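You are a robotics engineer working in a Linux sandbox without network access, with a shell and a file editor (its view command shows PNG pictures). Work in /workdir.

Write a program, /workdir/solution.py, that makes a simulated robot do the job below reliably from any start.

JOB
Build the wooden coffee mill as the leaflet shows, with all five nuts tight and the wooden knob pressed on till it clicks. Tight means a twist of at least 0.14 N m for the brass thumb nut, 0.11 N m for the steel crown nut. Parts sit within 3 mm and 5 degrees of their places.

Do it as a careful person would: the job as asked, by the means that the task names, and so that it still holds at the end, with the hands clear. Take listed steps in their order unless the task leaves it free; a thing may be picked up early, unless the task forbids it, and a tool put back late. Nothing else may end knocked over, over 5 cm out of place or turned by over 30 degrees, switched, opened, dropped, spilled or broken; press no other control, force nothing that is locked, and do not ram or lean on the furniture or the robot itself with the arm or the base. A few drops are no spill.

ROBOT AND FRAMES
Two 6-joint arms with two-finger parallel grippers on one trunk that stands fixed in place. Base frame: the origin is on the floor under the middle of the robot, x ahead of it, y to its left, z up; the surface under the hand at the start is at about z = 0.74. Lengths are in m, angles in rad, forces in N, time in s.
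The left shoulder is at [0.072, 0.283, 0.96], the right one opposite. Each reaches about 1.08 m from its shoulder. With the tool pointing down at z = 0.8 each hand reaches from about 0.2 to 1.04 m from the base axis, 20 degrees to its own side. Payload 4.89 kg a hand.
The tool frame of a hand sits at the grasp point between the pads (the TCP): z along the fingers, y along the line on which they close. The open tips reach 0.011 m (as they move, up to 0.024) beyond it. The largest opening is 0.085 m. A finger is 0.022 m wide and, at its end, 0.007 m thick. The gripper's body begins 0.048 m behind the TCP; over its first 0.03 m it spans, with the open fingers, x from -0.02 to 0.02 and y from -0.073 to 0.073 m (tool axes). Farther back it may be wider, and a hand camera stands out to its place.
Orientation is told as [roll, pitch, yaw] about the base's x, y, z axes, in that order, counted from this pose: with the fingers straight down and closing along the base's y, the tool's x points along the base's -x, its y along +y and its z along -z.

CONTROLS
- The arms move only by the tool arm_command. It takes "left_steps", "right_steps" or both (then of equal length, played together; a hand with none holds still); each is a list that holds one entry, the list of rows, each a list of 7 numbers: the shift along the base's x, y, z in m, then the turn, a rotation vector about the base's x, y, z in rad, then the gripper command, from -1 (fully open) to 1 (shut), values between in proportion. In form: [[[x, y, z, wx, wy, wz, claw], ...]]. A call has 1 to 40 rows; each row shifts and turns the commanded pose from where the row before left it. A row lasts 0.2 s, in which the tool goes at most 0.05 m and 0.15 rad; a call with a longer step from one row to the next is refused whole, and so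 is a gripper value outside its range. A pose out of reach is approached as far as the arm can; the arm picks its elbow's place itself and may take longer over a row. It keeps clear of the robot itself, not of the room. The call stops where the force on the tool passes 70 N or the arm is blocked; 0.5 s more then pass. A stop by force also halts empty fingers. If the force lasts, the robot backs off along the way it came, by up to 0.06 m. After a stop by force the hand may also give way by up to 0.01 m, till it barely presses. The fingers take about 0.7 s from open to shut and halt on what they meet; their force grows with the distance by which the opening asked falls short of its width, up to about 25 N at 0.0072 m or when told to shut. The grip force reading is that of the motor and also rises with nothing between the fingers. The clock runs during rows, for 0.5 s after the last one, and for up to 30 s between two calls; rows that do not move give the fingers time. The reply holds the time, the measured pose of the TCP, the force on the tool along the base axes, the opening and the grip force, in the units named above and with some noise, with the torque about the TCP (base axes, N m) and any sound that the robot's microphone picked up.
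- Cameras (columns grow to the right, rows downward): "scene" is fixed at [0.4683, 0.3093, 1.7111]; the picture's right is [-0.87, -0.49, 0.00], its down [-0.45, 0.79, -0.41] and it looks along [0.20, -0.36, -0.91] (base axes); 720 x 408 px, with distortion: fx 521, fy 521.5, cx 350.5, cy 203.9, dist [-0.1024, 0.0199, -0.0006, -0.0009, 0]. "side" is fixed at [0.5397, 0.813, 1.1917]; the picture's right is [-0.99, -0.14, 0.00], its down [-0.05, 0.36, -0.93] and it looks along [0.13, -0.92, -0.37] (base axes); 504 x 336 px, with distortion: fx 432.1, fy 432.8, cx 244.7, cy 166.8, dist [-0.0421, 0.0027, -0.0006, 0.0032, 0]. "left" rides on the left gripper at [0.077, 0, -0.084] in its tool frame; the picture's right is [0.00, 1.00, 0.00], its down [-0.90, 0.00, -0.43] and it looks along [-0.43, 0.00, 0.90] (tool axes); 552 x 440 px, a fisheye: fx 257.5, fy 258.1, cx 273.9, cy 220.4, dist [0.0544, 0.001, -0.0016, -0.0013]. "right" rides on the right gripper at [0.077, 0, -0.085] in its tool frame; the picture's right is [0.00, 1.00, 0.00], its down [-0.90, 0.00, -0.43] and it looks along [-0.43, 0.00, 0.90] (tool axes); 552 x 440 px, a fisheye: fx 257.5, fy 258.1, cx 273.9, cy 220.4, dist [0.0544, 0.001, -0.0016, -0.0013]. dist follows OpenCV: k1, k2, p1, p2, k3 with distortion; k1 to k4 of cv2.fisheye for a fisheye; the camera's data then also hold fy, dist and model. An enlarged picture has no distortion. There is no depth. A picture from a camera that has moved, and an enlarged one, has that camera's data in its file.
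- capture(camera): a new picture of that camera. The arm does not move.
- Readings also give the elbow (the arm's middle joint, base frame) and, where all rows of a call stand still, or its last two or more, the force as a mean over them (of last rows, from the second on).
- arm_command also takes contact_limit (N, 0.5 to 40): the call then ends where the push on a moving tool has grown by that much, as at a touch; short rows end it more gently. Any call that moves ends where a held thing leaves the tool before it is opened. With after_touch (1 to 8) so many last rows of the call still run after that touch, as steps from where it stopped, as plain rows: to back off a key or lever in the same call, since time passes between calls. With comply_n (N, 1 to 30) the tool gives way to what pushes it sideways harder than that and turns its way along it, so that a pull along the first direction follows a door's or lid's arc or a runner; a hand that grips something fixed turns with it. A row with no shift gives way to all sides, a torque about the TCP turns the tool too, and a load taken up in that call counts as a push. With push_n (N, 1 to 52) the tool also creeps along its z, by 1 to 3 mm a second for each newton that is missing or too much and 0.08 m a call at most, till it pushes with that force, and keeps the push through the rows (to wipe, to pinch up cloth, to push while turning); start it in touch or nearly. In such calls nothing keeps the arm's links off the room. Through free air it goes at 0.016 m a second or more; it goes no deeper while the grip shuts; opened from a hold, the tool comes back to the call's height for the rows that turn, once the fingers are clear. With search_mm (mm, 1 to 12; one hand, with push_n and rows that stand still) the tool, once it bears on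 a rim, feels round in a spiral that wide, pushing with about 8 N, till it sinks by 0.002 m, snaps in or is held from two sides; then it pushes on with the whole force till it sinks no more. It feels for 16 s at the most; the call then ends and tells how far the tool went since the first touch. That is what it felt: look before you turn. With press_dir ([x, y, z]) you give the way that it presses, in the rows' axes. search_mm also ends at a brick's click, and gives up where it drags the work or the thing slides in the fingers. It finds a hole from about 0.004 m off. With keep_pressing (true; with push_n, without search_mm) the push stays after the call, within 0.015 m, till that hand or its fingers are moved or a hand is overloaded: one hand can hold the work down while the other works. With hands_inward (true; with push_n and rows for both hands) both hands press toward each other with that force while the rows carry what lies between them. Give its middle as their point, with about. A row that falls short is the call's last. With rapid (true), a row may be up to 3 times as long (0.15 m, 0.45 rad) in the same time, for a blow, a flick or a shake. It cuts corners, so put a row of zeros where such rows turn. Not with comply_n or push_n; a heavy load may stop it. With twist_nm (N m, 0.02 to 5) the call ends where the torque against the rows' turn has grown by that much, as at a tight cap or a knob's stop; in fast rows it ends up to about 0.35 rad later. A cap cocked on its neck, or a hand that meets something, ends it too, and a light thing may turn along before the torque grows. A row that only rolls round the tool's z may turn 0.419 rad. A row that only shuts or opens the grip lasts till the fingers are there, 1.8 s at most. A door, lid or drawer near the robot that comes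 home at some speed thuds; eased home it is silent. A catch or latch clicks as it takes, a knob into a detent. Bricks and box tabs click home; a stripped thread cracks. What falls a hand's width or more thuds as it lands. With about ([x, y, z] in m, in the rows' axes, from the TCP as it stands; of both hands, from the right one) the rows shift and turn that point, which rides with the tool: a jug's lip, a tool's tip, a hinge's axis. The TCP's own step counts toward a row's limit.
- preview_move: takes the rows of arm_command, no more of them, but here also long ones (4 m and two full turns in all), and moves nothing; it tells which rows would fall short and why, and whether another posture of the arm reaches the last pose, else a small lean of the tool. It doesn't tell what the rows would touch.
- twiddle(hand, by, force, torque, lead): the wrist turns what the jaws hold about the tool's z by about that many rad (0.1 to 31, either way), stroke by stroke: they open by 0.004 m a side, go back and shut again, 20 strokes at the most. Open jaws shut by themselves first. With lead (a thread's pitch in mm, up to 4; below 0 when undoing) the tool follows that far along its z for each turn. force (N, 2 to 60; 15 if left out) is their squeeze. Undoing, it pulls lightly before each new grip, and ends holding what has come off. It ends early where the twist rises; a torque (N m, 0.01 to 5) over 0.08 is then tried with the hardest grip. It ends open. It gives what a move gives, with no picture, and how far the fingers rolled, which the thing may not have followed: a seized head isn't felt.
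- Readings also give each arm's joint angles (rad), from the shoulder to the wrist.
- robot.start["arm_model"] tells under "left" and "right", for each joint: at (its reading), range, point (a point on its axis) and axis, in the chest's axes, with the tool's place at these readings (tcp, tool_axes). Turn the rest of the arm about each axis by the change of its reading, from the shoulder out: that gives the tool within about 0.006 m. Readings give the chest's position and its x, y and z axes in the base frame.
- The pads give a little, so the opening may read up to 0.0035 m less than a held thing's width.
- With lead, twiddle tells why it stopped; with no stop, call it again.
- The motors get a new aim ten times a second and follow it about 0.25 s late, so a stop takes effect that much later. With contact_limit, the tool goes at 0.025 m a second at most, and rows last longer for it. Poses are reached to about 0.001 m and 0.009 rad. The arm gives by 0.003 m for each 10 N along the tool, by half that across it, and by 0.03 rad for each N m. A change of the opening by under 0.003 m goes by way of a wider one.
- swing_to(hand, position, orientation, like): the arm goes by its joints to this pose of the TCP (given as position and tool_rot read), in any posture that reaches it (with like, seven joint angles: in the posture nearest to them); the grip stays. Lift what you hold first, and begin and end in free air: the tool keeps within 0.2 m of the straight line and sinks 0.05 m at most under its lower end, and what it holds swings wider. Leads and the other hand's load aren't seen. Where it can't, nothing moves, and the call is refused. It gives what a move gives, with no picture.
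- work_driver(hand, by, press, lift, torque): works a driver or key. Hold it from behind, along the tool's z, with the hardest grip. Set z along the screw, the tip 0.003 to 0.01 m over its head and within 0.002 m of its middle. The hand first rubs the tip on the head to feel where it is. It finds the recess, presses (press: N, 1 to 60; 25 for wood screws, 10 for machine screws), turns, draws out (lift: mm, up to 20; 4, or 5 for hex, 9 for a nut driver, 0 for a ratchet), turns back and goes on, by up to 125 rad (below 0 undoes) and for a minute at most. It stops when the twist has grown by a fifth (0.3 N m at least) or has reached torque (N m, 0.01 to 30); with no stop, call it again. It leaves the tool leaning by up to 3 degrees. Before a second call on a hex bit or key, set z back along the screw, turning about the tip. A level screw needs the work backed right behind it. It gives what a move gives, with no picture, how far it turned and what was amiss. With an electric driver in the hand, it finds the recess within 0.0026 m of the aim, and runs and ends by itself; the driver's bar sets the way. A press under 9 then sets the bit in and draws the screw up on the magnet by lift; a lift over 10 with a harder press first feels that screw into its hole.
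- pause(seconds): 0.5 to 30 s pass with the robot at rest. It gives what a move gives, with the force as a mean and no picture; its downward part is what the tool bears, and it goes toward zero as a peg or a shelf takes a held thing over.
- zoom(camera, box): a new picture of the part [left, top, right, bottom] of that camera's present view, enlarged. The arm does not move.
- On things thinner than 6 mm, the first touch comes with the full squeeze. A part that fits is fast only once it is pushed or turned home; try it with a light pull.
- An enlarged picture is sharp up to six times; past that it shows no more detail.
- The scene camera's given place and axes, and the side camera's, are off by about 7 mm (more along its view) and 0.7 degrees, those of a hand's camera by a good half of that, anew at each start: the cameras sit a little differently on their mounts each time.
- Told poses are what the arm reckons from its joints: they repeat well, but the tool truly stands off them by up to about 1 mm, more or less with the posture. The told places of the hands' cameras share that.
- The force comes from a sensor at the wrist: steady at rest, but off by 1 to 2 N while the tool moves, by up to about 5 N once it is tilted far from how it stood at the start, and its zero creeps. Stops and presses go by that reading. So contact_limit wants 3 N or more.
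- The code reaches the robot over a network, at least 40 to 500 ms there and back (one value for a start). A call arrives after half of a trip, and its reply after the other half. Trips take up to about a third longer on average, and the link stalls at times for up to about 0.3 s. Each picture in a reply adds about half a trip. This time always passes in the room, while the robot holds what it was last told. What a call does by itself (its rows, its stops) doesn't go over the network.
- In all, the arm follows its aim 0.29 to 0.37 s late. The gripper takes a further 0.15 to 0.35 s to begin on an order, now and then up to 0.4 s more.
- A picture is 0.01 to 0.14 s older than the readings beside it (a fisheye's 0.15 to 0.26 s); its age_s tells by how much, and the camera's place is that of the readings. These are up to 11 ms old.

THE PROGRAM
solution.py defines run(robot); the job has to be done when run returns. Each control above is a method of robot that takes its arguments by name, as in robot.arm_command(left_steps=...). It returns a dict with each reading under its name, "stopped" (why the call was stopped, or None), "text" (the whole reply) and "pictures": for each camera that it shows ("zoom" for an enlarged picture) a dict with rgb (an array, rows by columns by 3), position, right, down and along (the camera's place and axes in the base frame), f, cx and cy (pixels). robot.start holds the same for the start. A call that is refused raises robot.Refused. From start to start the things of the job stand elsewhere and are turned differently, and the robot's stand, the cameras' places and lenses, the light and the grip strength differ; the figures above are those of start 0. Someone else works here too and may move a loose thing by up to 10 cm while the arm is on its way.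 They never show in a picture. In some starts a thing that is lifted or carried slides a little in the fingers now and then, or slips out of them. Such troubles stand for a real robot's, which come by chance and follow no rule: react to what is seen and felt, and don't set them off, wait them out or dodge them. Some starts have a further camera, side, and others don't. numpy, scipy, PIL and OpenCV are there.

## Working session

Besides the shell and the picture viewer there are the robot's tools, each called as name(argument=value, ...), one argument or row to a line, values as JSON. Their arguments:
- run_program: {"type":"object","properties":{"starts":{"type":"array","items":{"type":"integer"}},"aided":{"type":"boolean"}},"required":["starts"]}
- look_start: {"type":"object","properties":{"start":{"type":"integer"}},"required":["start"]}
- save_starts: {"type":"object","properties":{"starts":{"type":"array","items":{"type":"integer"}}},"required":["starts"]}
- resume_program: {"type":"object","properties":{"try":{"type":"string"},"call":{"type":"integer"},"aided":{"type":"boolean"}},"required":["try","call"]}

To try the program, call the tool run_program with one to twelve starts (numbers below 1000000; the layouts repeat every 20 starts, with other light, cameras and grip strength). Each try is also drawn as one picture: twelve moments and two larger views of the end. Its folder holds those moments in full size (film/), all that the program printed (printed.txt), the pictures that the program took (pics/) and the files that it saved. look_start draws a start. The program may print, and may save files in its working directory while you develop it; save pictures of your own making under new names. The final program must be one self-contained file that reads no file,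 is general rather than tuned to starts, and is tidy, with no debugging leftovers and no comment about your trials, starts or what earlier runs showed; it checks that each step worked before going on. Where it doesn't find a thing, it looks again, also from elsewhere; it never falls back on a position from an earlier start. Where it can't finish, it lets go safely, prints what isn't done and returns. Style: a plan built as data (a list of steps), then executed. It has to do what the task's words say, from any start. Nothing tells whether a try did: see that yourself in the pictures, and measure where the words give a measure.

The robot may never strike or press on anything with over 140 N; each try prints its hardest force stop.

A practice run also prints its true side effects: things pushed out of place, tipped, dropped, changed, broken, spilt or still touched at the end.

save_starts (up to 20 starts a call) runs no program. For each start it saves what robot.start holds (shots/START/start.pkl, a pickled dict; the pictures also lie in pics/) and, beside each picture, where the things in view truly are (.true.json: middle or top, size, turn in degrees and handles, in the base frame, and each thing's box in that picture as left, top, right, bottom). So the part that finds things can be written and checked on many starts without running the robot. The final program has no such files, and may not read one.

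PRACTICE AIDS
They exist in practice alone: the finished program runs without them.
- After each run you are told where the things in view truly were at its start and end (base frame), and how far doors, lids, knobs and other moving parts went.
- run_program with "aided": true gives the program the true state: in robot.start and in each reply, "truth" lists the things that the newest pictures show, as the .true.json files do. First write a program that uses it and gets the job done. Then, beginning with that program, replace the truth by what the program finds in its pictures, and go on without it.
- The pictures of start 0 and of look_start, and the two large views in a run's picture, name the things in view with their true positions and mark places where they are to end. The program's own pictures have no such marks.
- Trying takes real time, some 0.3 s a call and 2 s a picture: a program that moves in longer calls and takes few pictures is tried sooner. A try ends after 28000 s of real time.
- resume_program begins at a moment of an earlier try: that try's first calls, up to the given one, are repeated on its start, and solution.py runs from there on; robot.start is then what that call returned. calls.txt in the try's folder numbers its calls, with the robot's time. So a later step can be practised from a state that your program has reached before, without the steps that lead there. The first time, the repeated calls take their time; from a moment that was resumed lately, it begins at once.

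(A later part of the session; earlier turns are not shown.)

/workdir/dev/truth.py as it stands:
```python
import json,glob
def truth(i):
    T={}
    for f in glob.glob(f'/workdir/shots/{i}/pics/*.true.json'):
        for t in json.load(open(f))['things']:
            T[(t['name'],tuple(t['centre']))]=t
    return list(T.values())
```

View /workdir/my/m.png

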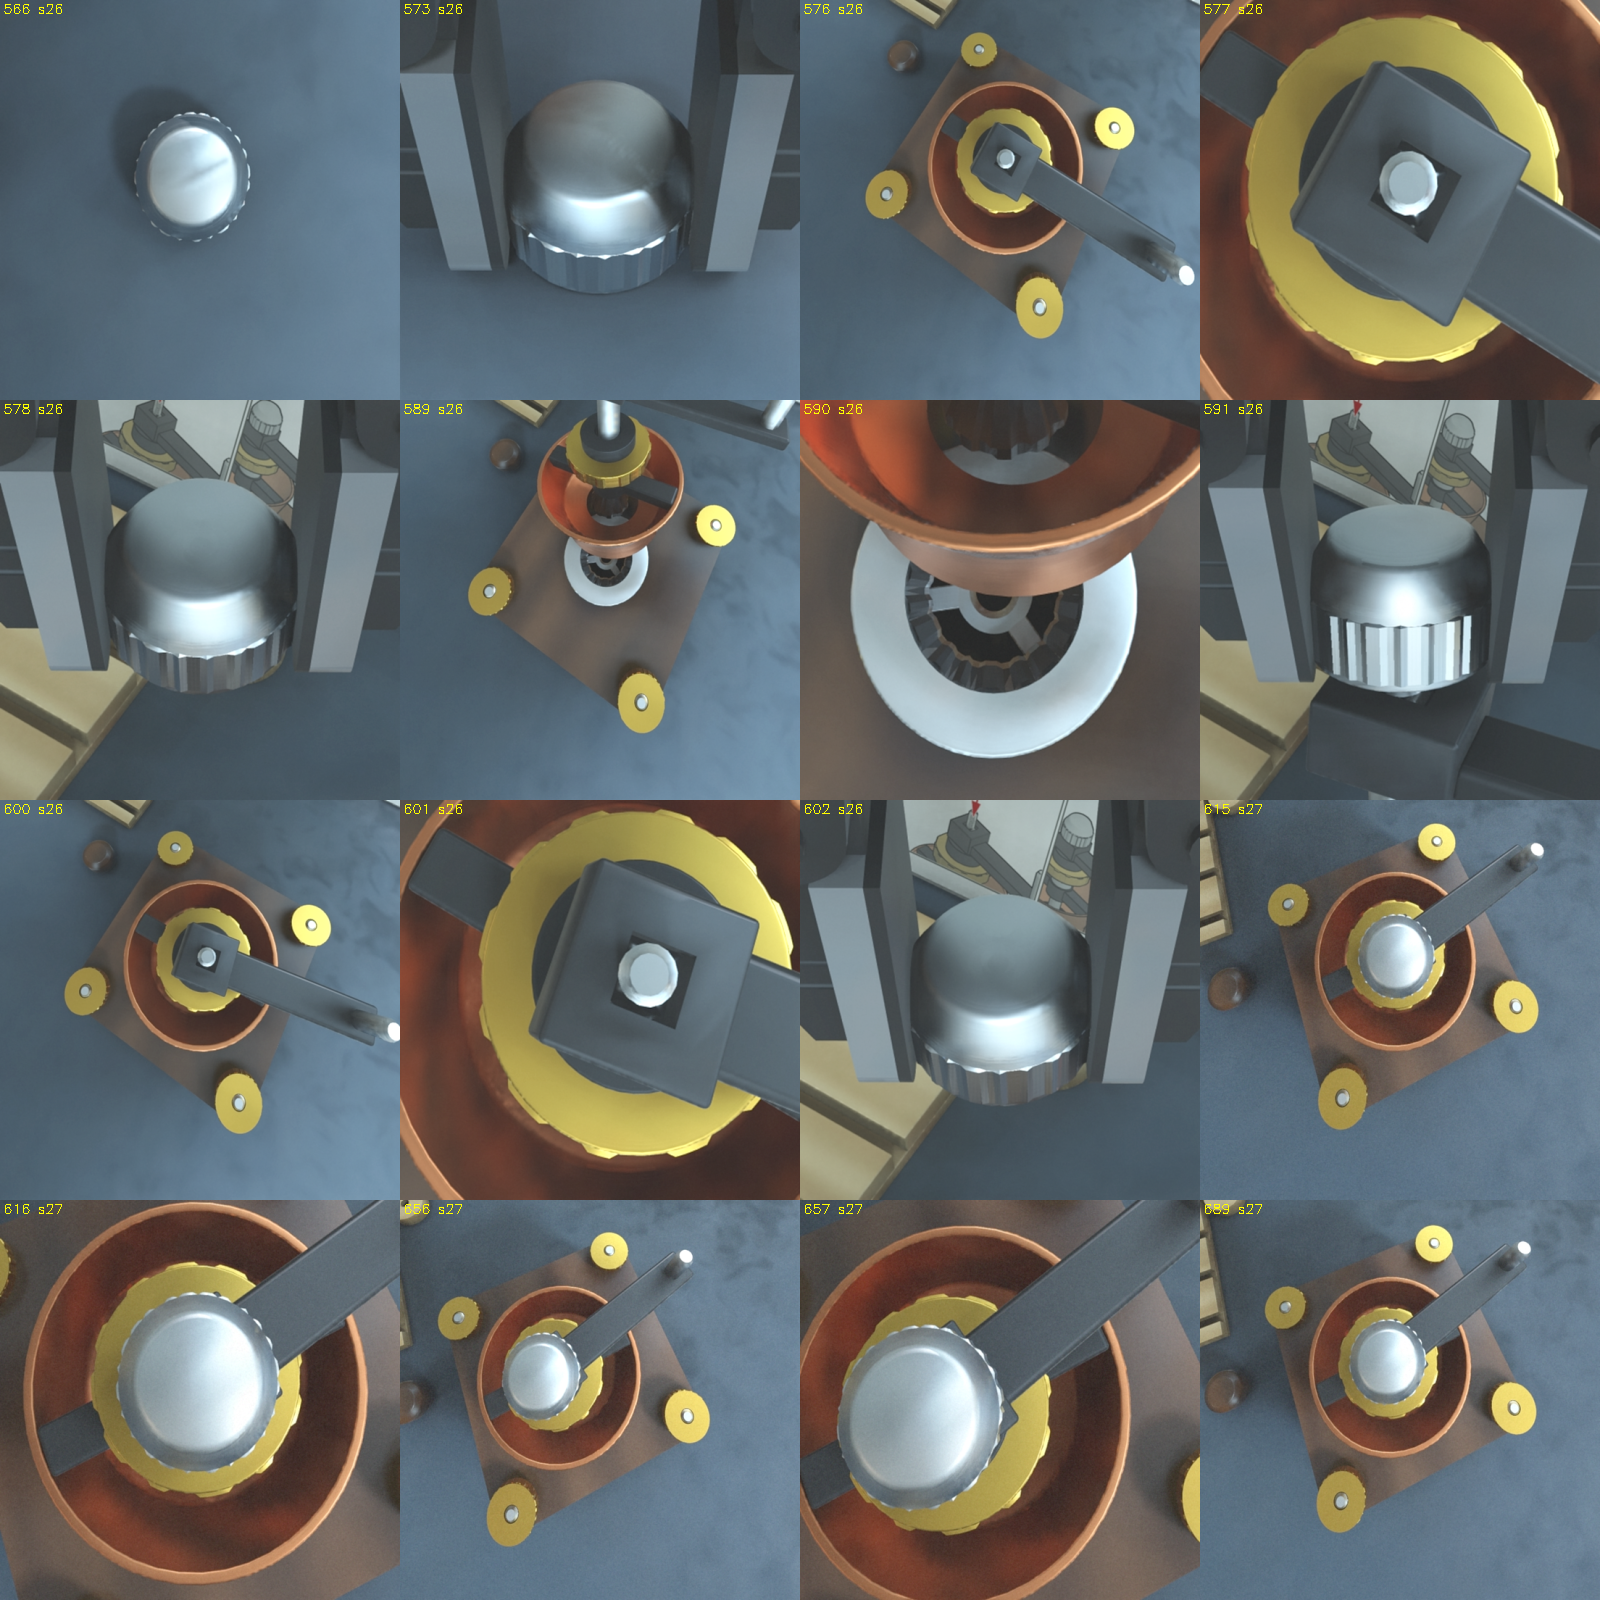

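```bash
cd /workdir; for r in 024 025 032; do echo == $r; grep -h '^   locate' runs/${r}_*/log.txt | sed -E 's/   locate (.*) v[0-9]+ score ([-0-9.]+).*/\1:\2/' | awk -F: '{a[$1]=a[$1]" "$2} END{for(k in a) print k": "a[k]}' | sort; grep -h 'track\|LOWER' runs/${r}_*/log.txt | tr -s ' ' | sed 's/ track//' | tr '\n' ';' | sed 's/\(LOWER[^;]*\);/\1\n/g'; done; cat dev/off.py; cat dev/tools.py | head -40
```

```text
== 024
burr's flange:  0.57
crank's pin:  0.60
crank:  0.74
crown nut on the spindle:  0.41
crown nut:  0.75
drawer:  0.78 0.79 0.79
frame:  0.48
front rail:  0.55
grind wheel:  0.84
hole in the plate:  0.62
hopper:  0.84
knob on the crank:  0.55 0.50
knob:  0.68
lock ring:  0.83
mill:  0.61 0.58 0.63 0.61 0.65 0.63 0.63 0.62 0.47 0.46 0.48 0.45 0.44 0.44 0.40 0.42 0.42 0.46 0.43 0.41
nut on its stud:  0.57 0.55 0.53 0.58
posts:  0.54 0.50 0.56 0.54 0.50 0.47
rack:  0.76 0.75 0.73 0.76 0.81
ring burr:  0.92
spacer:  0.85
spindle's square:  0.34
spindle's thread:  0.52
spindle's tip:  0.43 0.43 0.30 0.38
spindle:  0.46
stud:  0.47 0.52 0.45 0.46
thumb nut:  0.83 0.90 0.81 0.82 0.91 0.80 0.78 0.86 0.80 0.86 0.91 0.85 0.89 0.87 0.85 0.82 0.92 0.84 0.95 0.97 0.93 0.96
top plate:  0.97
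wall panel:  0.56 0.60 0.50
 LOWER drawer True off [ 0.1 -0.3 0.2]
 LOWER wall panel True off [-0.7 -0.7 -0.1]
 LOWER wall panel True off [-0.1 -0.1 -0.1]
 LOWER wall panel True off [ 0.3 0.1 -0.2]
 LOWER front rail True off [-0.2 -0. 0.3]
 LOWER top plate True off [ 0.1 0.1 -0.4]
 LOWER thumb nut True off [ 0.4 0.2 -0.1]
 LOWER thumb nut True off [-0.1 0.1 0. ]
 LOWER thumb nut True off [-0. -0. 0.1]
 LOWER thumb nut True off [ 0.2 -0.3 -0.3]
 LOWER ring burr True off [ 0.6 -0.4 -0.1]
 LOWER spindle True off [-0.1 0.1 -0.3]
 LOWER hopper True off [ 0.9 -0.3 0.2]
 LOWER spacer True off [-0. 0.6 -0.1]
 LOWER grind wheel True off [0.2 0.2 0. ]
 LOWER lock ring True off [0.1 0. 0. ]
 LOWER crank True off [ 0.3 -0.3 -0.7]
 LOWER crown nut True off [-0.5 -0.4 -0.1]
 LOWER knob True off [ 0.6 0.8 -0.9]
== 025
drawer:  0.78
frame:  0.44
front rail:  0.51 0.51 0.51
posts:  0.51 0.51 0.52 0.47 0.52 0.51 0.50
rack:  0.76 0.80 0.76 0.82 0.81 0.80
thumb nut:  0.77 0.91 0.83 0.85 0.71 0.78 0.80 0.90 0.80 0.91 0.92 0.92 0.94 0.92 0.89 0.91 0.91 0.91
wall panel:  0.53 0.61 0.45
 v73 0.74 [ 0.5 0.7 -0.5]; v77 0.80 [ 0.3 0.9 -0.6]; LOWER drawer True off [0.3 0.4 0.3]
 v96 0.85 [0. 1.1 0.3]; v100 0.86 [ 0. 0.9 -0.2]; LOWER wall panel True off [ 0.1 -0.2 -0.1]
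 v120 0.79 [0. 1.9 0.5]; v124 0.87 [ 0. -0.9 0.6]; LOWER wall panel True off [0.4 0.6 0.1]
 v142 0.75 [0. 1.8 0.6]; v146 0.84 [ 0. 1.4 -0. ]; LOWER wall panel True off [ 0.7 0.4 -0.1]
 v165 0.74 [-0. -1.5 -0.1]; v169 0.72 [ 0. -1.5 -0.1]; LOWER front rail False off [ 0. 0.2 25.4]
 v179 0.86 [-0.1 -2.9 -1.8]; LOWER front rail False off [ 3.1 2.6 19.8]
 v190 0.77 [ 0.1 -2.1 0.9]; LOWER front rail False off [ 2.3 1.5 17.8]
 v241 0.75 [-0. -1.9 -0.1];== 032
burr's flange:  0.59
crank:  0.76
crown nut on the spindle:  0.45 0.19 0.49 0.15
crown nut:  0.68
drawer:  0.79
frame:  0.42
front rail:  0.50 0.57 0.81 0.81 0.54
grind wheel:  0.90
hole in the plate:  0.63
hopper:  0.89
lock ring:  0.81
mill:  0.63 0.58 0.60 0.55 0.64 0.58 0.64 0.53 0.43 0.47 0.46 0.43 0.43 0.43 0.43 0.40 0.30 0.40 0.42 0.27 0.43 0.27
nut on its stud:  0.55 0.54 0.54 0.55
posts:  0.59 0.53 0.50 0.42 0.49 0.50
rack:  0.77 0.81 0.78 0.81 0.80
ring burr:  0.96
spacer:  0.84
spindle's square:  0.41
spindle's thread:  0.50 0.05 0.49
spindle's tip:  0.41 0.41 0.29 0.39
spindle:  0.39 0.43 0.39 0.44 0.40
stud:  0.53 0.52 0.49 0.45
thumb nut:  0.93 0.93 0.93 0.93 0.93 0.88 0.93 0.93 0.93 0.95 0.94 0.96 0.96 0.94 0.89 0.93 0.92 0.95 0.96 0.98 0.95 0.95
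top plate:  0.98
wall panel:  0.52 0.55 0.80 0.81 0.53 0.56 0.55 0.83 0.83 0.54 0.55 0.56 0.83 0.77 0.48
 v73 0.87 [-0.2 -0.8 -0.4]; v77 0.80 [ 0.3 -0.6 -0.1]; LOWER drawer True off [-0. -0. 0.2]
 v93 0.65 [0.1 1.2 1.4]; v97 0.79 [-0. 0.4 -0.3]; LOWER wall panel True off [0.3 0.2 0. ]
 v115 0.65 [0. 0.4 0.9]; v119 0.71 [-0. -0.2 -0.3]; LOWER wall panel True off [ 0.1 -0.2 -0. ]
 v137 0.70 [0. 0.3 0.7]; v141 0.82 [0. 0.2 0.1]; LOWER wall panel True off [0.3 0.1 0.1]
 v162 0.72 [0. 1.4 1.4]; v166 0.86 [0. 0. 0.1]; LOWER front rail True off [ 0.1 -0. -0.8]
 v184 0.73 [-0.4 -0. -0.1]; v188 0.57 [-0.2 -0.2 0. ]; LOWER top plate True off [ 0. 0.5 -0.1]
 v203 1.00 [-0.1 -0.2 -1.2]; v208 0.95 [-0.1 -0.1 -1.1]; LOWER thumb nut True off [0. 0.1 0.1]
 v263 0.87 [-0.1 -0.5 -1.3]; v268 0.87 [-0.1 -0.4 -1.2]; LOWER thumb nut True off [ 0.4 -0.1 -0. ]
 v320 0.83 [-0.1 -0.4 -1.3]; v325 0.86 [-0.1 -0.5 -1.4]; LOWER thumb nut True off [ 0.1 -0.2 -0.1]
 v377 1.00 [-0.1 -0.6 -1.4]; v382 0.98 [-0.1 -0.6 -1.4]; LOWER thumb nut True off [0.3 0.3 0. ]
 v432 0.94 [ 0.1 -0.5 0. ]; v437 0.92 [ 0.1 -0.5 -0. ]; LOWER ring burr True off [ 0.5 -0.4 0.2]
 v454 0.76 [ 0. -0.4 0.3]; v459 0.68 [ 0. -0.5 -0.4]; LOWER spindle True off [ 0.6 -0.5 -0.2]
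 v473 0.84 [ 0.4 -1. -0.1]; v478 0.83 [ 0.3 -0.9 -0. ]; LOWER hopper True off [ 0.1 -1.3 0.2]
 v492 0.79 [ 0. -0.8 -0.2]; v497 0.75 [ 0. -0.8 -0.6]; LOWER spacer True off [ 0.3 -0.1 0.1]
 v513 0.87 [-0.2 0.4 -0.5]; v518 0.83 [-0.1 0.2 -0.6]; LOWER grind wheel True off [-0.3 0.4 0.1]
 v531 0.70 [ 0. -0.2 0. ]; v536 0.74 [ 0. -0.4 0. ]; LOWER lock ring True off [0.1 0.1 0.1]
 v552 0.77 [-0.1 -1.7 -0.2]; v557 0.80 [ 0. -0.6 1.7]; LOWER crank True off [-0.4 0.4 -0.4]
 v573 0.60 [ 0. 2.5 -0.1]; v578 0.65 [ 0. 2.6 -0.4]; LOWER crown nut False off [0. 0.2 2.5]
 v591 0.52 [-0. -1.3 0. ]; LOWER crown nut False off [-0.5 0.9 2.6]
 v602 0.61 [0. 0.2 0.4]; LOWER crown nut True off [-0.4 0.3 2.1]
exec(open('/workdir/dev/tools.py').read())
def load_state(path):
    class U(pickle.Unpickler):
        def persistent_load(s,i): return None if i[0]=='robot' else globals()[i[1]]
    return U(open(path,'rb')).load()[0][0]
def use_survey(b,run,a,c):
    b.views=[([h for h in b.hands if h.side==v.d['side']][0],v) for v in lvs(run) if a<=v.n<=c]; print(len(b.views),'views'); b.take_stock()
def relief_image(b):
    k,c=b.bench.reliefs(); im=np.dstack([np.clip((k[0]-0.72)*2000,0,255),np.zeros(MAP_SHAPE),np.clip((c[0]-0.70)*900,0,255)]).astype(np.uint8)
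    return im[::-1,::-1].copy()
import pickle,sys,json,glob,os
exec(''.join(open(f).read() for f in sorted(glob.glob('/workdir/dev/p[0-9]_*.py'))))
exec(open('/workdir/dev/truth.py').read())
np.set_printoptions(precision=4,suppress=True,linewidth=160)
def mount(x): return Pose(x[:3],rot_vec(x[3:6]))
def load(path,E=None):
    d=json.load(open(path[:-4]+'.json')); d['rgb']=cv2.imread(path)[:,:,::-1].copy(); return View(d,E)
def rect(v,pose,half,res,ex=(1,0,0),ey=(0,1,0),grid=0.005,gain=1.0):
    hx,hy=(half,half) if np.isscalar(half) else half
    xs=np.arange(-hx,hx,res); ys=np.arange(hy,-hy,-res)
    X,Y=np.meshgrid(xs,ys); P=pose(X[...,None]*np.array(ex)+Y[...,None]*np.array(ey))
    im=np.clip(sample(v.rgb,v.project(P))*float(gain),0,255).astype(np.uint8).copy()
    if grid:
        for g in np.arange(-int(hx/grid),int(hx/grid)+1):
            for h in np.arange(-int(hy/grid),int(hy/grid)+1):
                cv2.circle(im,(int(round((g*grid+hx)/res)),int(round((hy-h*grid)/res))),1,(255,0,0) if g==0 or h==0 else (0,255,0),-1)
    return im
def draw(v,O,im=None,col=(0,255,0),gain=1.0):
    im=np.clip(v.rgb*float(gain),0,255).astype(np.uint8) if im is None else im
    for u in v.project(O.points):
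        if 0<=u[0]<im.shape[1]-1 and 0<=u[1]<im.shape[0]-1: im[int(round(u[1])),int(round(u[0]))]=col; im[int(round(u[1])),int(round(u[0]))+1 if u[0]<im.shape[1]-2 else 0]=col
    return im
def sheet(path,ims,cols,labels=None):
    h=max(i.shape[0] for i in ims); w=max(i.shape[1] for i in ims); rows=-(-len(ims)//cols)
    M=np.zeros((rows*h,cols*w,3),np.uint8)
    for k,i in enumerate(ims):
        i=np.ascontiguousarray(i).copy()
        if labels: cv2.putText(i,str(labels[k]),(3,13),0,0.45,(255,255,0),1)
        M[k//cols*h:k//cols*h+i.shape[0],k%cols*w:k%cols*w+i.shape[1]]=i
    cv2.imwrite(path,M[:,:,::-1])
def tri(obs):
    def res(x): return np.concatenate([(v.project(x)-np.array(uv))/v.scale(x) for v,uv in obs])
    s=least_squares(res,[0.7,0,0.78]); return s.x,np.abs(s.fun).max()
def onz(v,uv,z):
    d=v.camera.R@np.r_[(np.array(uv)-v.centre)/v.f,1]; return v.camera.p+d*(z-v.camera.p[2])/d[2]
def lv(path,mnt=None):
    d=pickle.load(open(path,'rb')); v=View(dict(rgb=cv2.imdecode(d['jpg'],1),f=d['f'],cx=d['cx'],cy=d['cy']),Pose(d['hp'],d['hR']),mnt[d['side']] if mnt else Pose(d['mp'],d['mR'])); v.d=d; v.n=int(os.path.basename(path)[1:-4]); return v
def lvs(run,mnt=None): return [lv(p,mnt) for p in sorted(glob.glob(f'/workdir/runs/{run}*/v*.pkl'))]

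def survey_views(i): return [lv(p) for p in sorted(glob.glob(f'/workdir/runs/0*_start{i}/v*.pkl')) if p.split('/')[3][:3] in('008','009','010')]
```

```bash
cd /workdir; cat /tmp/ed.py; grep -rn "mean force" old/*.py dev/*.py | head -3; grep -A3 'LOWER\|track v' runs/032_start20/log.txt | grep "s2[0-5] \|s19" | cut -c1-200 | grep -v contact_limit | head -40; cat dev/mock.py | head -80
```

```text
import re
def sub(path, old, new, count=1):
    s=open(path).read()
    assert old in s, (path, old[:60])
    assert count!=1 or s.count(old)==1, ('many', old[:60])
    open(path,'w').write(s.replace(old,new))
old/dbg.py:31:                F=r.get(side+'_mean force',r[side+'_contact_force'])
old/p2_hand.py:31:        self.force = np.array(reply.get(side + "_mean force", reply[side + "_contact_force"]), float)
dev/dbg.py:32:                F=r.get(side+'_mean force',r[side+'_contact_force'])
#433 s19 t=1139.9 (3.0s) arm_command right  p=[0.7372, -0.2996, 0.8035] r=[0.0, -0.002, 0.258] F=[0.6, 0.1, -1.4] T=[-0.03, 0.08, -0.04] w=0.0471 g=26.9  
#434 s19 t=1144.0 (5.5s) arm_command right  p=[0.7828, 0.0501, 0.9096] r=[0.002, 0.003, 0.534] F=[-0.4, 0.5, -1.1] T=[-0.08, -0.09, -0.03] w=0.0471 g=26.6  
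#438 s19 t=1148.1 (3.3s) arm_command right  p=[0.7194, 0.0103, 0.8857] r=[0.004, -0.004, 0.534] F=[0.6, -0.2, -0.6] T=[0.0, 0.11, -0.03] w=0.0471 g=26.4  
#439 s19 t=1149.6 (1.9s) arm_command right  p=[0.7197, 0.0107, 0.8757] r=[0.004, -0.004, 0.534] F=[0.7, 0.2, -0.9] T=[-0.04, 0.08, -0.02] w=0.0471 g=26.5  
#441 s19 t=1154.9 (2.5s) arm_command right  p=[0.7201, 0.0107, 0.8568] r=[0.002, -0.004, 0.534] F=[-0.22, 0.49, 0.85] T=[-0.07, -0.04, -0.01] w=0.0578 g=0.0  
#442 s19 t=1156.9 (1.6s) arm_command right  p=[0.7198, 0.0106, 0.8873] r=[0.002, -0.004, 0.534] F=[0.3, 0.4, 0.1] T=[-0.07, 0.06, -0.05] w=0.0578 g=0.0  
#455 s20 t=1190.2 (2.8s) arm_command left  p=[0.897, 0.1052, 0.889] r=[0.005, -0.119, -0.014] F=[-0.1, -0.6, -1.3] T=[0.1, -0.02, -0.01] w=0.0068 g=26.3  
#456 s20 t=1193.3 (4.0s) arm_command left  p=[0.7963, 0.0129, 0.9771] r=[0.005, -0.002, 0.002] F=[0.5, -0.6, -0.8] T=[0.11, 0.07, 0.0] w=0.0068 g=26.4  
#460 s20 t=1198.0 (3.5s) arm_command left  p=[0.7153, 0.011, 0.9673] r=[0.002, -0.122, 0.007] F=[0.1, -0.7, -1.1] T=[0.11, 0.0, 0.01] w=0.0068 g=26.9  
#461 s20 t=1199.4 (1.7s) arm_command left  p=[0.7153, 0.0109, 0.9566] r=[0.002, -0.122, 0.007] F=[0.2, -0.4, -1.0] T=[0.08, 0.03, 0.01] w=0.0068 g=26.7  
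#464 s20 t=1207.5 (2.6s) arm_command left  p=[0.7165, 0.0103, 0.9281] r=[0.002, -0.12, 0.007] F=[-0.12, -0.66, -0.31] T=[0.09, 0.0, 0.03] w=0.0201 g=0.1  
#465 s20 t=1209.5 (1.6s) arm_command left  p=[0.7159, 0.0103, 0.9584] r=[0.002, -0.12, 0.007] F=[0.3, -0.6, -0.5] T=[0.1, 0.02, 0.0] w=0.0201 g=0.0  
#474 s21 t=1231.7 (3.1s) arm_command right  p=[0.8591, -0.2112, 0.8191] r=[0.003, 0.004, 1.138] F=[0.1, 0.9, -2.0] T=[-0.14, -0.01, -0.04] w=0.0201 g=27.0  
#475 s21 t=1236.4 (6.6s) arm_command right  p=[0.7174, 0.0872, 0.9699] r=[0.008, 0.001, 1.585] F=[-0.5, 0.8, -1.8] T=[-0.13, -0.04, 0.0] w=0.0201 g=27.2  
#479 s21 t=1241.0 (3.7s) arm_command right  p=[0.7198, 0.0102, 0.9916] r=[0.004, 0.009, 1.585] F=[0.4, 0.8, -1.4] T=[-0.12, 0.07, 0.0] w=0.0201 g=27.4  
#480 s21 t=1242.6 (1.8s) arm_command right  p=[0.7201, 0.0104, 0.9818] r=[0.002, 0.009, 1.585] F=[0.6, 0.2, -1.1] T=[-0.03, 0.07, -0.02] w=0.0201 g=26.9  
#483 s21 t=1256.2 (3.9s) arm_command right  p=[0.7201, 0.0101, 0.8881] r=[0.004, 0.009, 1.585] F=[0.3, 0.07, 0.06] T=[0.0, 0.03, 0.01] w=0.0304 g=0.1  
#484 s21 t=1258.3 (1.7s) arm_command right  p=[0.72, 0.01, 0.918] r=[0.004, 0.009, 1.585] F=[-0.1, 0.4, 0.0] T=[-0.07, -0.04, -0.03] w=0.0304 g=0.1  
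#493 s22 t=1278.9 (2.7s) arm_command right  p=[0.5919, -0.2191, 0.7909] r=[0.0, -0.002, -0.003] F=[0.2, 0.4, -0.5] T=[-0.07, 0.01, -0.05] w=0.0179 g=27.0  
#494 s22 t=1283.2 (5.3s) arm_command right  p=[0.7842, 0.0516, 0.9701] r=[0.002, -0.007, 0.527] F=[0.0, -0.3, -0.1] T=[0.03, -0.02, -0.02] w=0.0179 g=27.0  
#498 s22 t=1287.5 (2.9s) arm_command right  p=[0.7199, 0.011, 0.964] r=[0.002, -0.005, 0.536] F=[-0.3, 0.1, -0.2] T=[-0.02, -0.05, -0.04] w=0.0179 g=26.9  
#499 s22 t=1289.1 (1.9s) arm_command right  p=[0.72, 0.0114, 0.9541] r=[0.002, -0.005, 0.536] F=[-0.2, 0.2, -0.6] T=[-0.03, -0.04, -0.01] w=0.0179 g=26.8  
#505 s22 t=1305.2 (2.8s) arm_command right  p=[0.7203, 0.0108, 0.9002] r=[0.002, -0.005, 0.536] F=[0.59, 0.17, -0.28] T=[-0.04, 0.09, -0.02] w=0.0258 g=0.2  
#506 s22 t=1307.3 (1.6s) arm_command right  p=[0.7204, 0.0112, 0.9298] r=[0.002, -0.005, 0.536] F=[-0.2, 0.3, 0.1] T=[-0.03, -0.05, -0.03] w=0.0258 g=0.1  
#514 s23 t=1327.5 (2.7s) arm_command right  p=[0.7677, -0.1051, 0.7889] r=[0.0, -0.004, 1.307] F=[0.6, 0.4, -1.0] T=[-0.08, 0.08, -0.02] w=0.0399 g=27.3  
#515 s23 t=1331.6 (5.0s) arm_command right  p=[0.784, 0.0508, 0.9701] r=[-0.004, -0.005, 0.536] F=[0.1, 0.0, -0.7] T=[0.01, 0.01, -0.01] w=0.0399 g=26.5  
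#519 s23 t=1335.6 (2.8s) arm_command right  p=[0.7203, 0.0105, 0.962] r=[-0.003, -0.005, 0.537] F=[-0.1, 0.0, 0.0] T=[-0.02, -0.01, -0.01] w=0.0399 g=26.4  
#520 s23 t=1337.1 (1.8s) arm_command right  p=[0.7207, 0.0108, 0.9518] r=[-0.003, -0.005, 0.537] F=[0.1, 0.1, -0.7] T=[-0.05, 0.0, -0.02] w=0.0399 g=27.1  
#523 s23 t=1346.5 (3.6s) arm_command right  p=[0.7195, 0.0114, 0.91] r=[-0.004, -0.005, 0.536] F=[-0.38, 0.38, 0.16] T=[-0.09, -0.06, 0.0] w=0.0479 g=0.0  
#524 s23 t=1348.5 (1.6s) arm_command right  p=[0.7195, 0.0113, 0.94] r=[-0.004, -0.005, 0.536] F=[0.2, 0.5, -0.9] T=[-0.07, 0.0, -0.05] w=0.0479 g=0.1  
#532 s24 t=1364.5 (2.0s) arm_command right  p=[0.5656, -0.0882, 0.7902] r=[0.004, -0.002, 0.257] F=[-0.6, 0.6, -1.4] T=[-0.09, -0.09, -0.03] w=0.0251 g=27.2  
#533 s24 t=1368.4 (3.6s) arm_command right  p=[0.7846, 0.0505, 0.9703] r=[0.002, 0.004, 0.533] F=[0.2, 0.5, -0.3] T=[-0.1, 0.02, -0.05] w=0.0251 g=26.8  
#537 s24 t=1372.7 (2.1s) arm_command right  p=[0.721, 0.0107, 0.9645] r=[0.002, 0.0, 0.532] F=[0.2, 0.4, 0.2] T=[-0.08, 0.02, -0.04] w=0.0251 g=26.5  
#538 s24 t=1374.2 (1.4s) arm_command right  p=[0.7208, 0.0109, 0.9539] r=[0.002, 0.0, 0.532] F=[0.0, 0.4, 0.8] T=[-0.09, 0.0, -0.04] w=0.0251 g=26.3  
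#542 s24 t=1384.8 (3.3s) arm_command right  p=[0.7208, 0.0115, 0.9198] r=[0.002, 0.0, 0.536] F=[-0.64, 0.23, 0.2] T=[-0.04, -0.12, -0.04] w=0.0346 g=0.1  
#543 s24 t=1386.9 (1.3s) arm_command right  p=[0.7205, 0.0114, 0.9496] r=[0.002, 0.0, 0.536] F=[0.2, 0.7, -0.4] T=[-0.09, 0.01, -0.02] w=0.0346 g=0.1  
#553 s25 t=1413.6 (2.3s) arm_command left  p=[0.4717, -0.1864, 0.7924] r=[-0.002, -0.122, -2.576] F=[-0.1, -0.1, -1.3] T=[-0.01, 0.0, -0.02] w=0.0201 g=26.4  
#554 s25 t=1422.3 (9.0s) arm_command left  p=[0.7176, 0.1046, 0.9653] r=[0.003, -0.005, 1.567] F=[-0.1, -0.5, -0.8] T=[0.09, -0.02, 0.0] w=0.0201 g=26.3  
#558 s25 t=1427.2 (3.3s) arm_command left  p=[0.72, 0.0095, 0.9652] r=[0.002, -0.121, 1.62] F=[0.2, -0.2, -0.9] T=[0.04, 0.04, 0.01] w=0.0201 g=26.9  
#559 s25 t=1428.6 (1.4s) arm_command left  p=[0.7198, 0.0081, 0.9553] r=[0.002, -0.121, 1.62] F=[0.4, -0.1, -0.9] T=[0.02, 0.07, 0.02] w=0.0201 g=26.6  
exec(open('/workdir/dev/tools.py').read())
KN={k.name:k for k in (FRAME,*LOOSE_KINDS)}
class Mock:
    class Refused(Exception): pass
    def __init__(s,i):
        s.start=pickle.load(open(f'/workdir/shots/{i}/start.pkl','rb')); s.r=dict(s.start); s.t=0; s.width=0; s.spun=0; s.calls=0; s.pics=0; s.warn=set()
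    def zoom(s,camera,box):
        s.pics+=1
        if min(box[2]-box[0],box[3]-box[1])<24: s.warn.add('box')
        return dict(pictures=dict(zoom=dict(rgb=np.zeros((16,16,3)),f=600,cx=8,cy=8)))
    def twiddle(s,hand,**k): s.spun=0; s.t+=15; return dict(s.r,stopped='the twist at the wrist rose to the torque asked for')
    def arm_command(s,**k):
        side='left' if 'left_steps' in k else 'right'; h=[h for h in B.hands if h.side==side][0]; rows=k[side+'_steps'][0]; s.calls+=1
        assert 1<=len(rows)<=40,len(rows)
        p=h.aim; stop=None; roll=h.roll(p)
        for r in rows:
            r=np.array(r); rolling=np.linalg.norm(np.cross(r[3:6],p.R[:,2]))<1e-3 and not r[:3].any()
            assert np.linalg.norm(r[:3])<=0.05 and np.linalg.norm(r[3:6])<=(0.419 if rolling else 0.15),r
            p=p.nudged(r[:6]); s.t+=0.2
            if h.stretch(p)>0.8135: s.warn.add(f'{TITLE} stretch {h.stretch(p):.3f}')
            roll+=wrap(h.roll(p)-roll)
            if abs(roll)>3.02: s.warn.add(f'{TITLE} roll')
        if 'contact_limit' in k and R.width and h.load: stop='touch'
        if k.get('twist_nm')==0.06:
            s.spun+=5.8
            if s.spun>38: stop='torque'
        w=max((1-rows[-1][6])*0.0425,s.width if rows[-1][6]>0.99 else 0); s.t+=0.8
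        s.r=dict(s.r,stopped=stop,text='heard: snap',**{side+'_position':p.p,side+'_tool_rot':Rotation.from_matrix(p.R).as_euler('xyz'),side+'_opening':w}); return s.r
def locate(view,kind,guess,reach,turn=0): return 0.9,guess
def track(v,o): return Pose(),0.9
def identify(self,views,astray=None):
    L,self.clutter=pickle.load(open(f'/workdir/my/stock{I}.pkl','rb'))
    th=[Thing(KN[n],Pose.level(p,y)) for n,p,y in L]; self.mill=th[0]; self.loose=th[1:]
    self.loose+=[Thing(k,Pose(p),th[1]) for k,ps in IN_THE_RACK.items() for p in ps]
Bench.identify=identify
_ch=Builder.choose
def ch(self,t,grip,seats,rise):
    c=_ch(self,t,grip,seats,rise); hand,hold,pose,seat=c; R.width=grip.width
    rel=self.bench.reliefs((t,t.base)); g=pose*hold
    CH[TITLE]=(hand.side[0],round(math.acos(min(1,hold.R[2,2])),2),round(crowding(rel,g(hand_shell(grip.opening))),1),round(effort(hand,g,0.05),1),round(effort(hand,seat*hold,rise),1),t.kind.name)
    if os.environ.get('WHY') and (CH[TITLE][1]>0 or CH[TITLE][2]>2) and TITLE not in SEEN:
        SEEN.add(TITLE); sh=hand_shell(grip.opening); best=[]
        for h0 in grip.hand_poses(0.0):
            for p in t.kind.alike(t.pose):
                best.append((effort(hand,p*h0,0.05)+crowding(rel,(p*h0)(sh)),effort(hand,p*h0,0.05),p*h0))
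        c0,e0,g0=min(best,key=lambda b:b[0]); P=g0(sh); why=[]
        for nm,ws in zip('kc',rel):
            for r,m in zip(ws,MARGINS):
                o=sample(r,map_cells(P))-P[:,2]; k=o.argmax()
                if o[k]+m>0: why.append((nm,m,round(float(o[k]),3),sh[k].round(3).tolist(),P[k].round(2).tolist()))
        print('  WHY',TITLE,CH[TITLE][:3],round(c0,1),round(e0,1),t.pose.p.round(2),why[:2])
    return c
SEEN=set()
Builder.choose=ch
_hv=Builder.hover
def hv(self,hand,point,height,*a):
    _hv(self,hand,point,height,*a); c=(hand.pose*hand.mount).p
    if flat(c-point)>0.015 or c[2]-point[2]>height+0.06: R.warn.add(f'{TITLE[4:]} look off {flat(c-point):.2f} h {c[2]-point[2]:.2f}')
Builder.hover=hv
for I in map(int,sys.argv[1:]):
    SEEN.clear(); R=Mock(I); B=Builder(R); CH={}
    for TITLE,action,*a in PLAN:
        try: action(B,*a)
        except Mishap as e:
            if 'label' not in str(e): print(I,TITLE,e); break
    print(I,f't={R.t:.0f} calls={R.calls} pics={R.pics}',''.join(c[0] for c in CH.values()),[c for c in CH.values() if c[1]>0 or c[2]>1.2 or max(c[3:5])>1.2],sorted(R.warn),flush=True)
```

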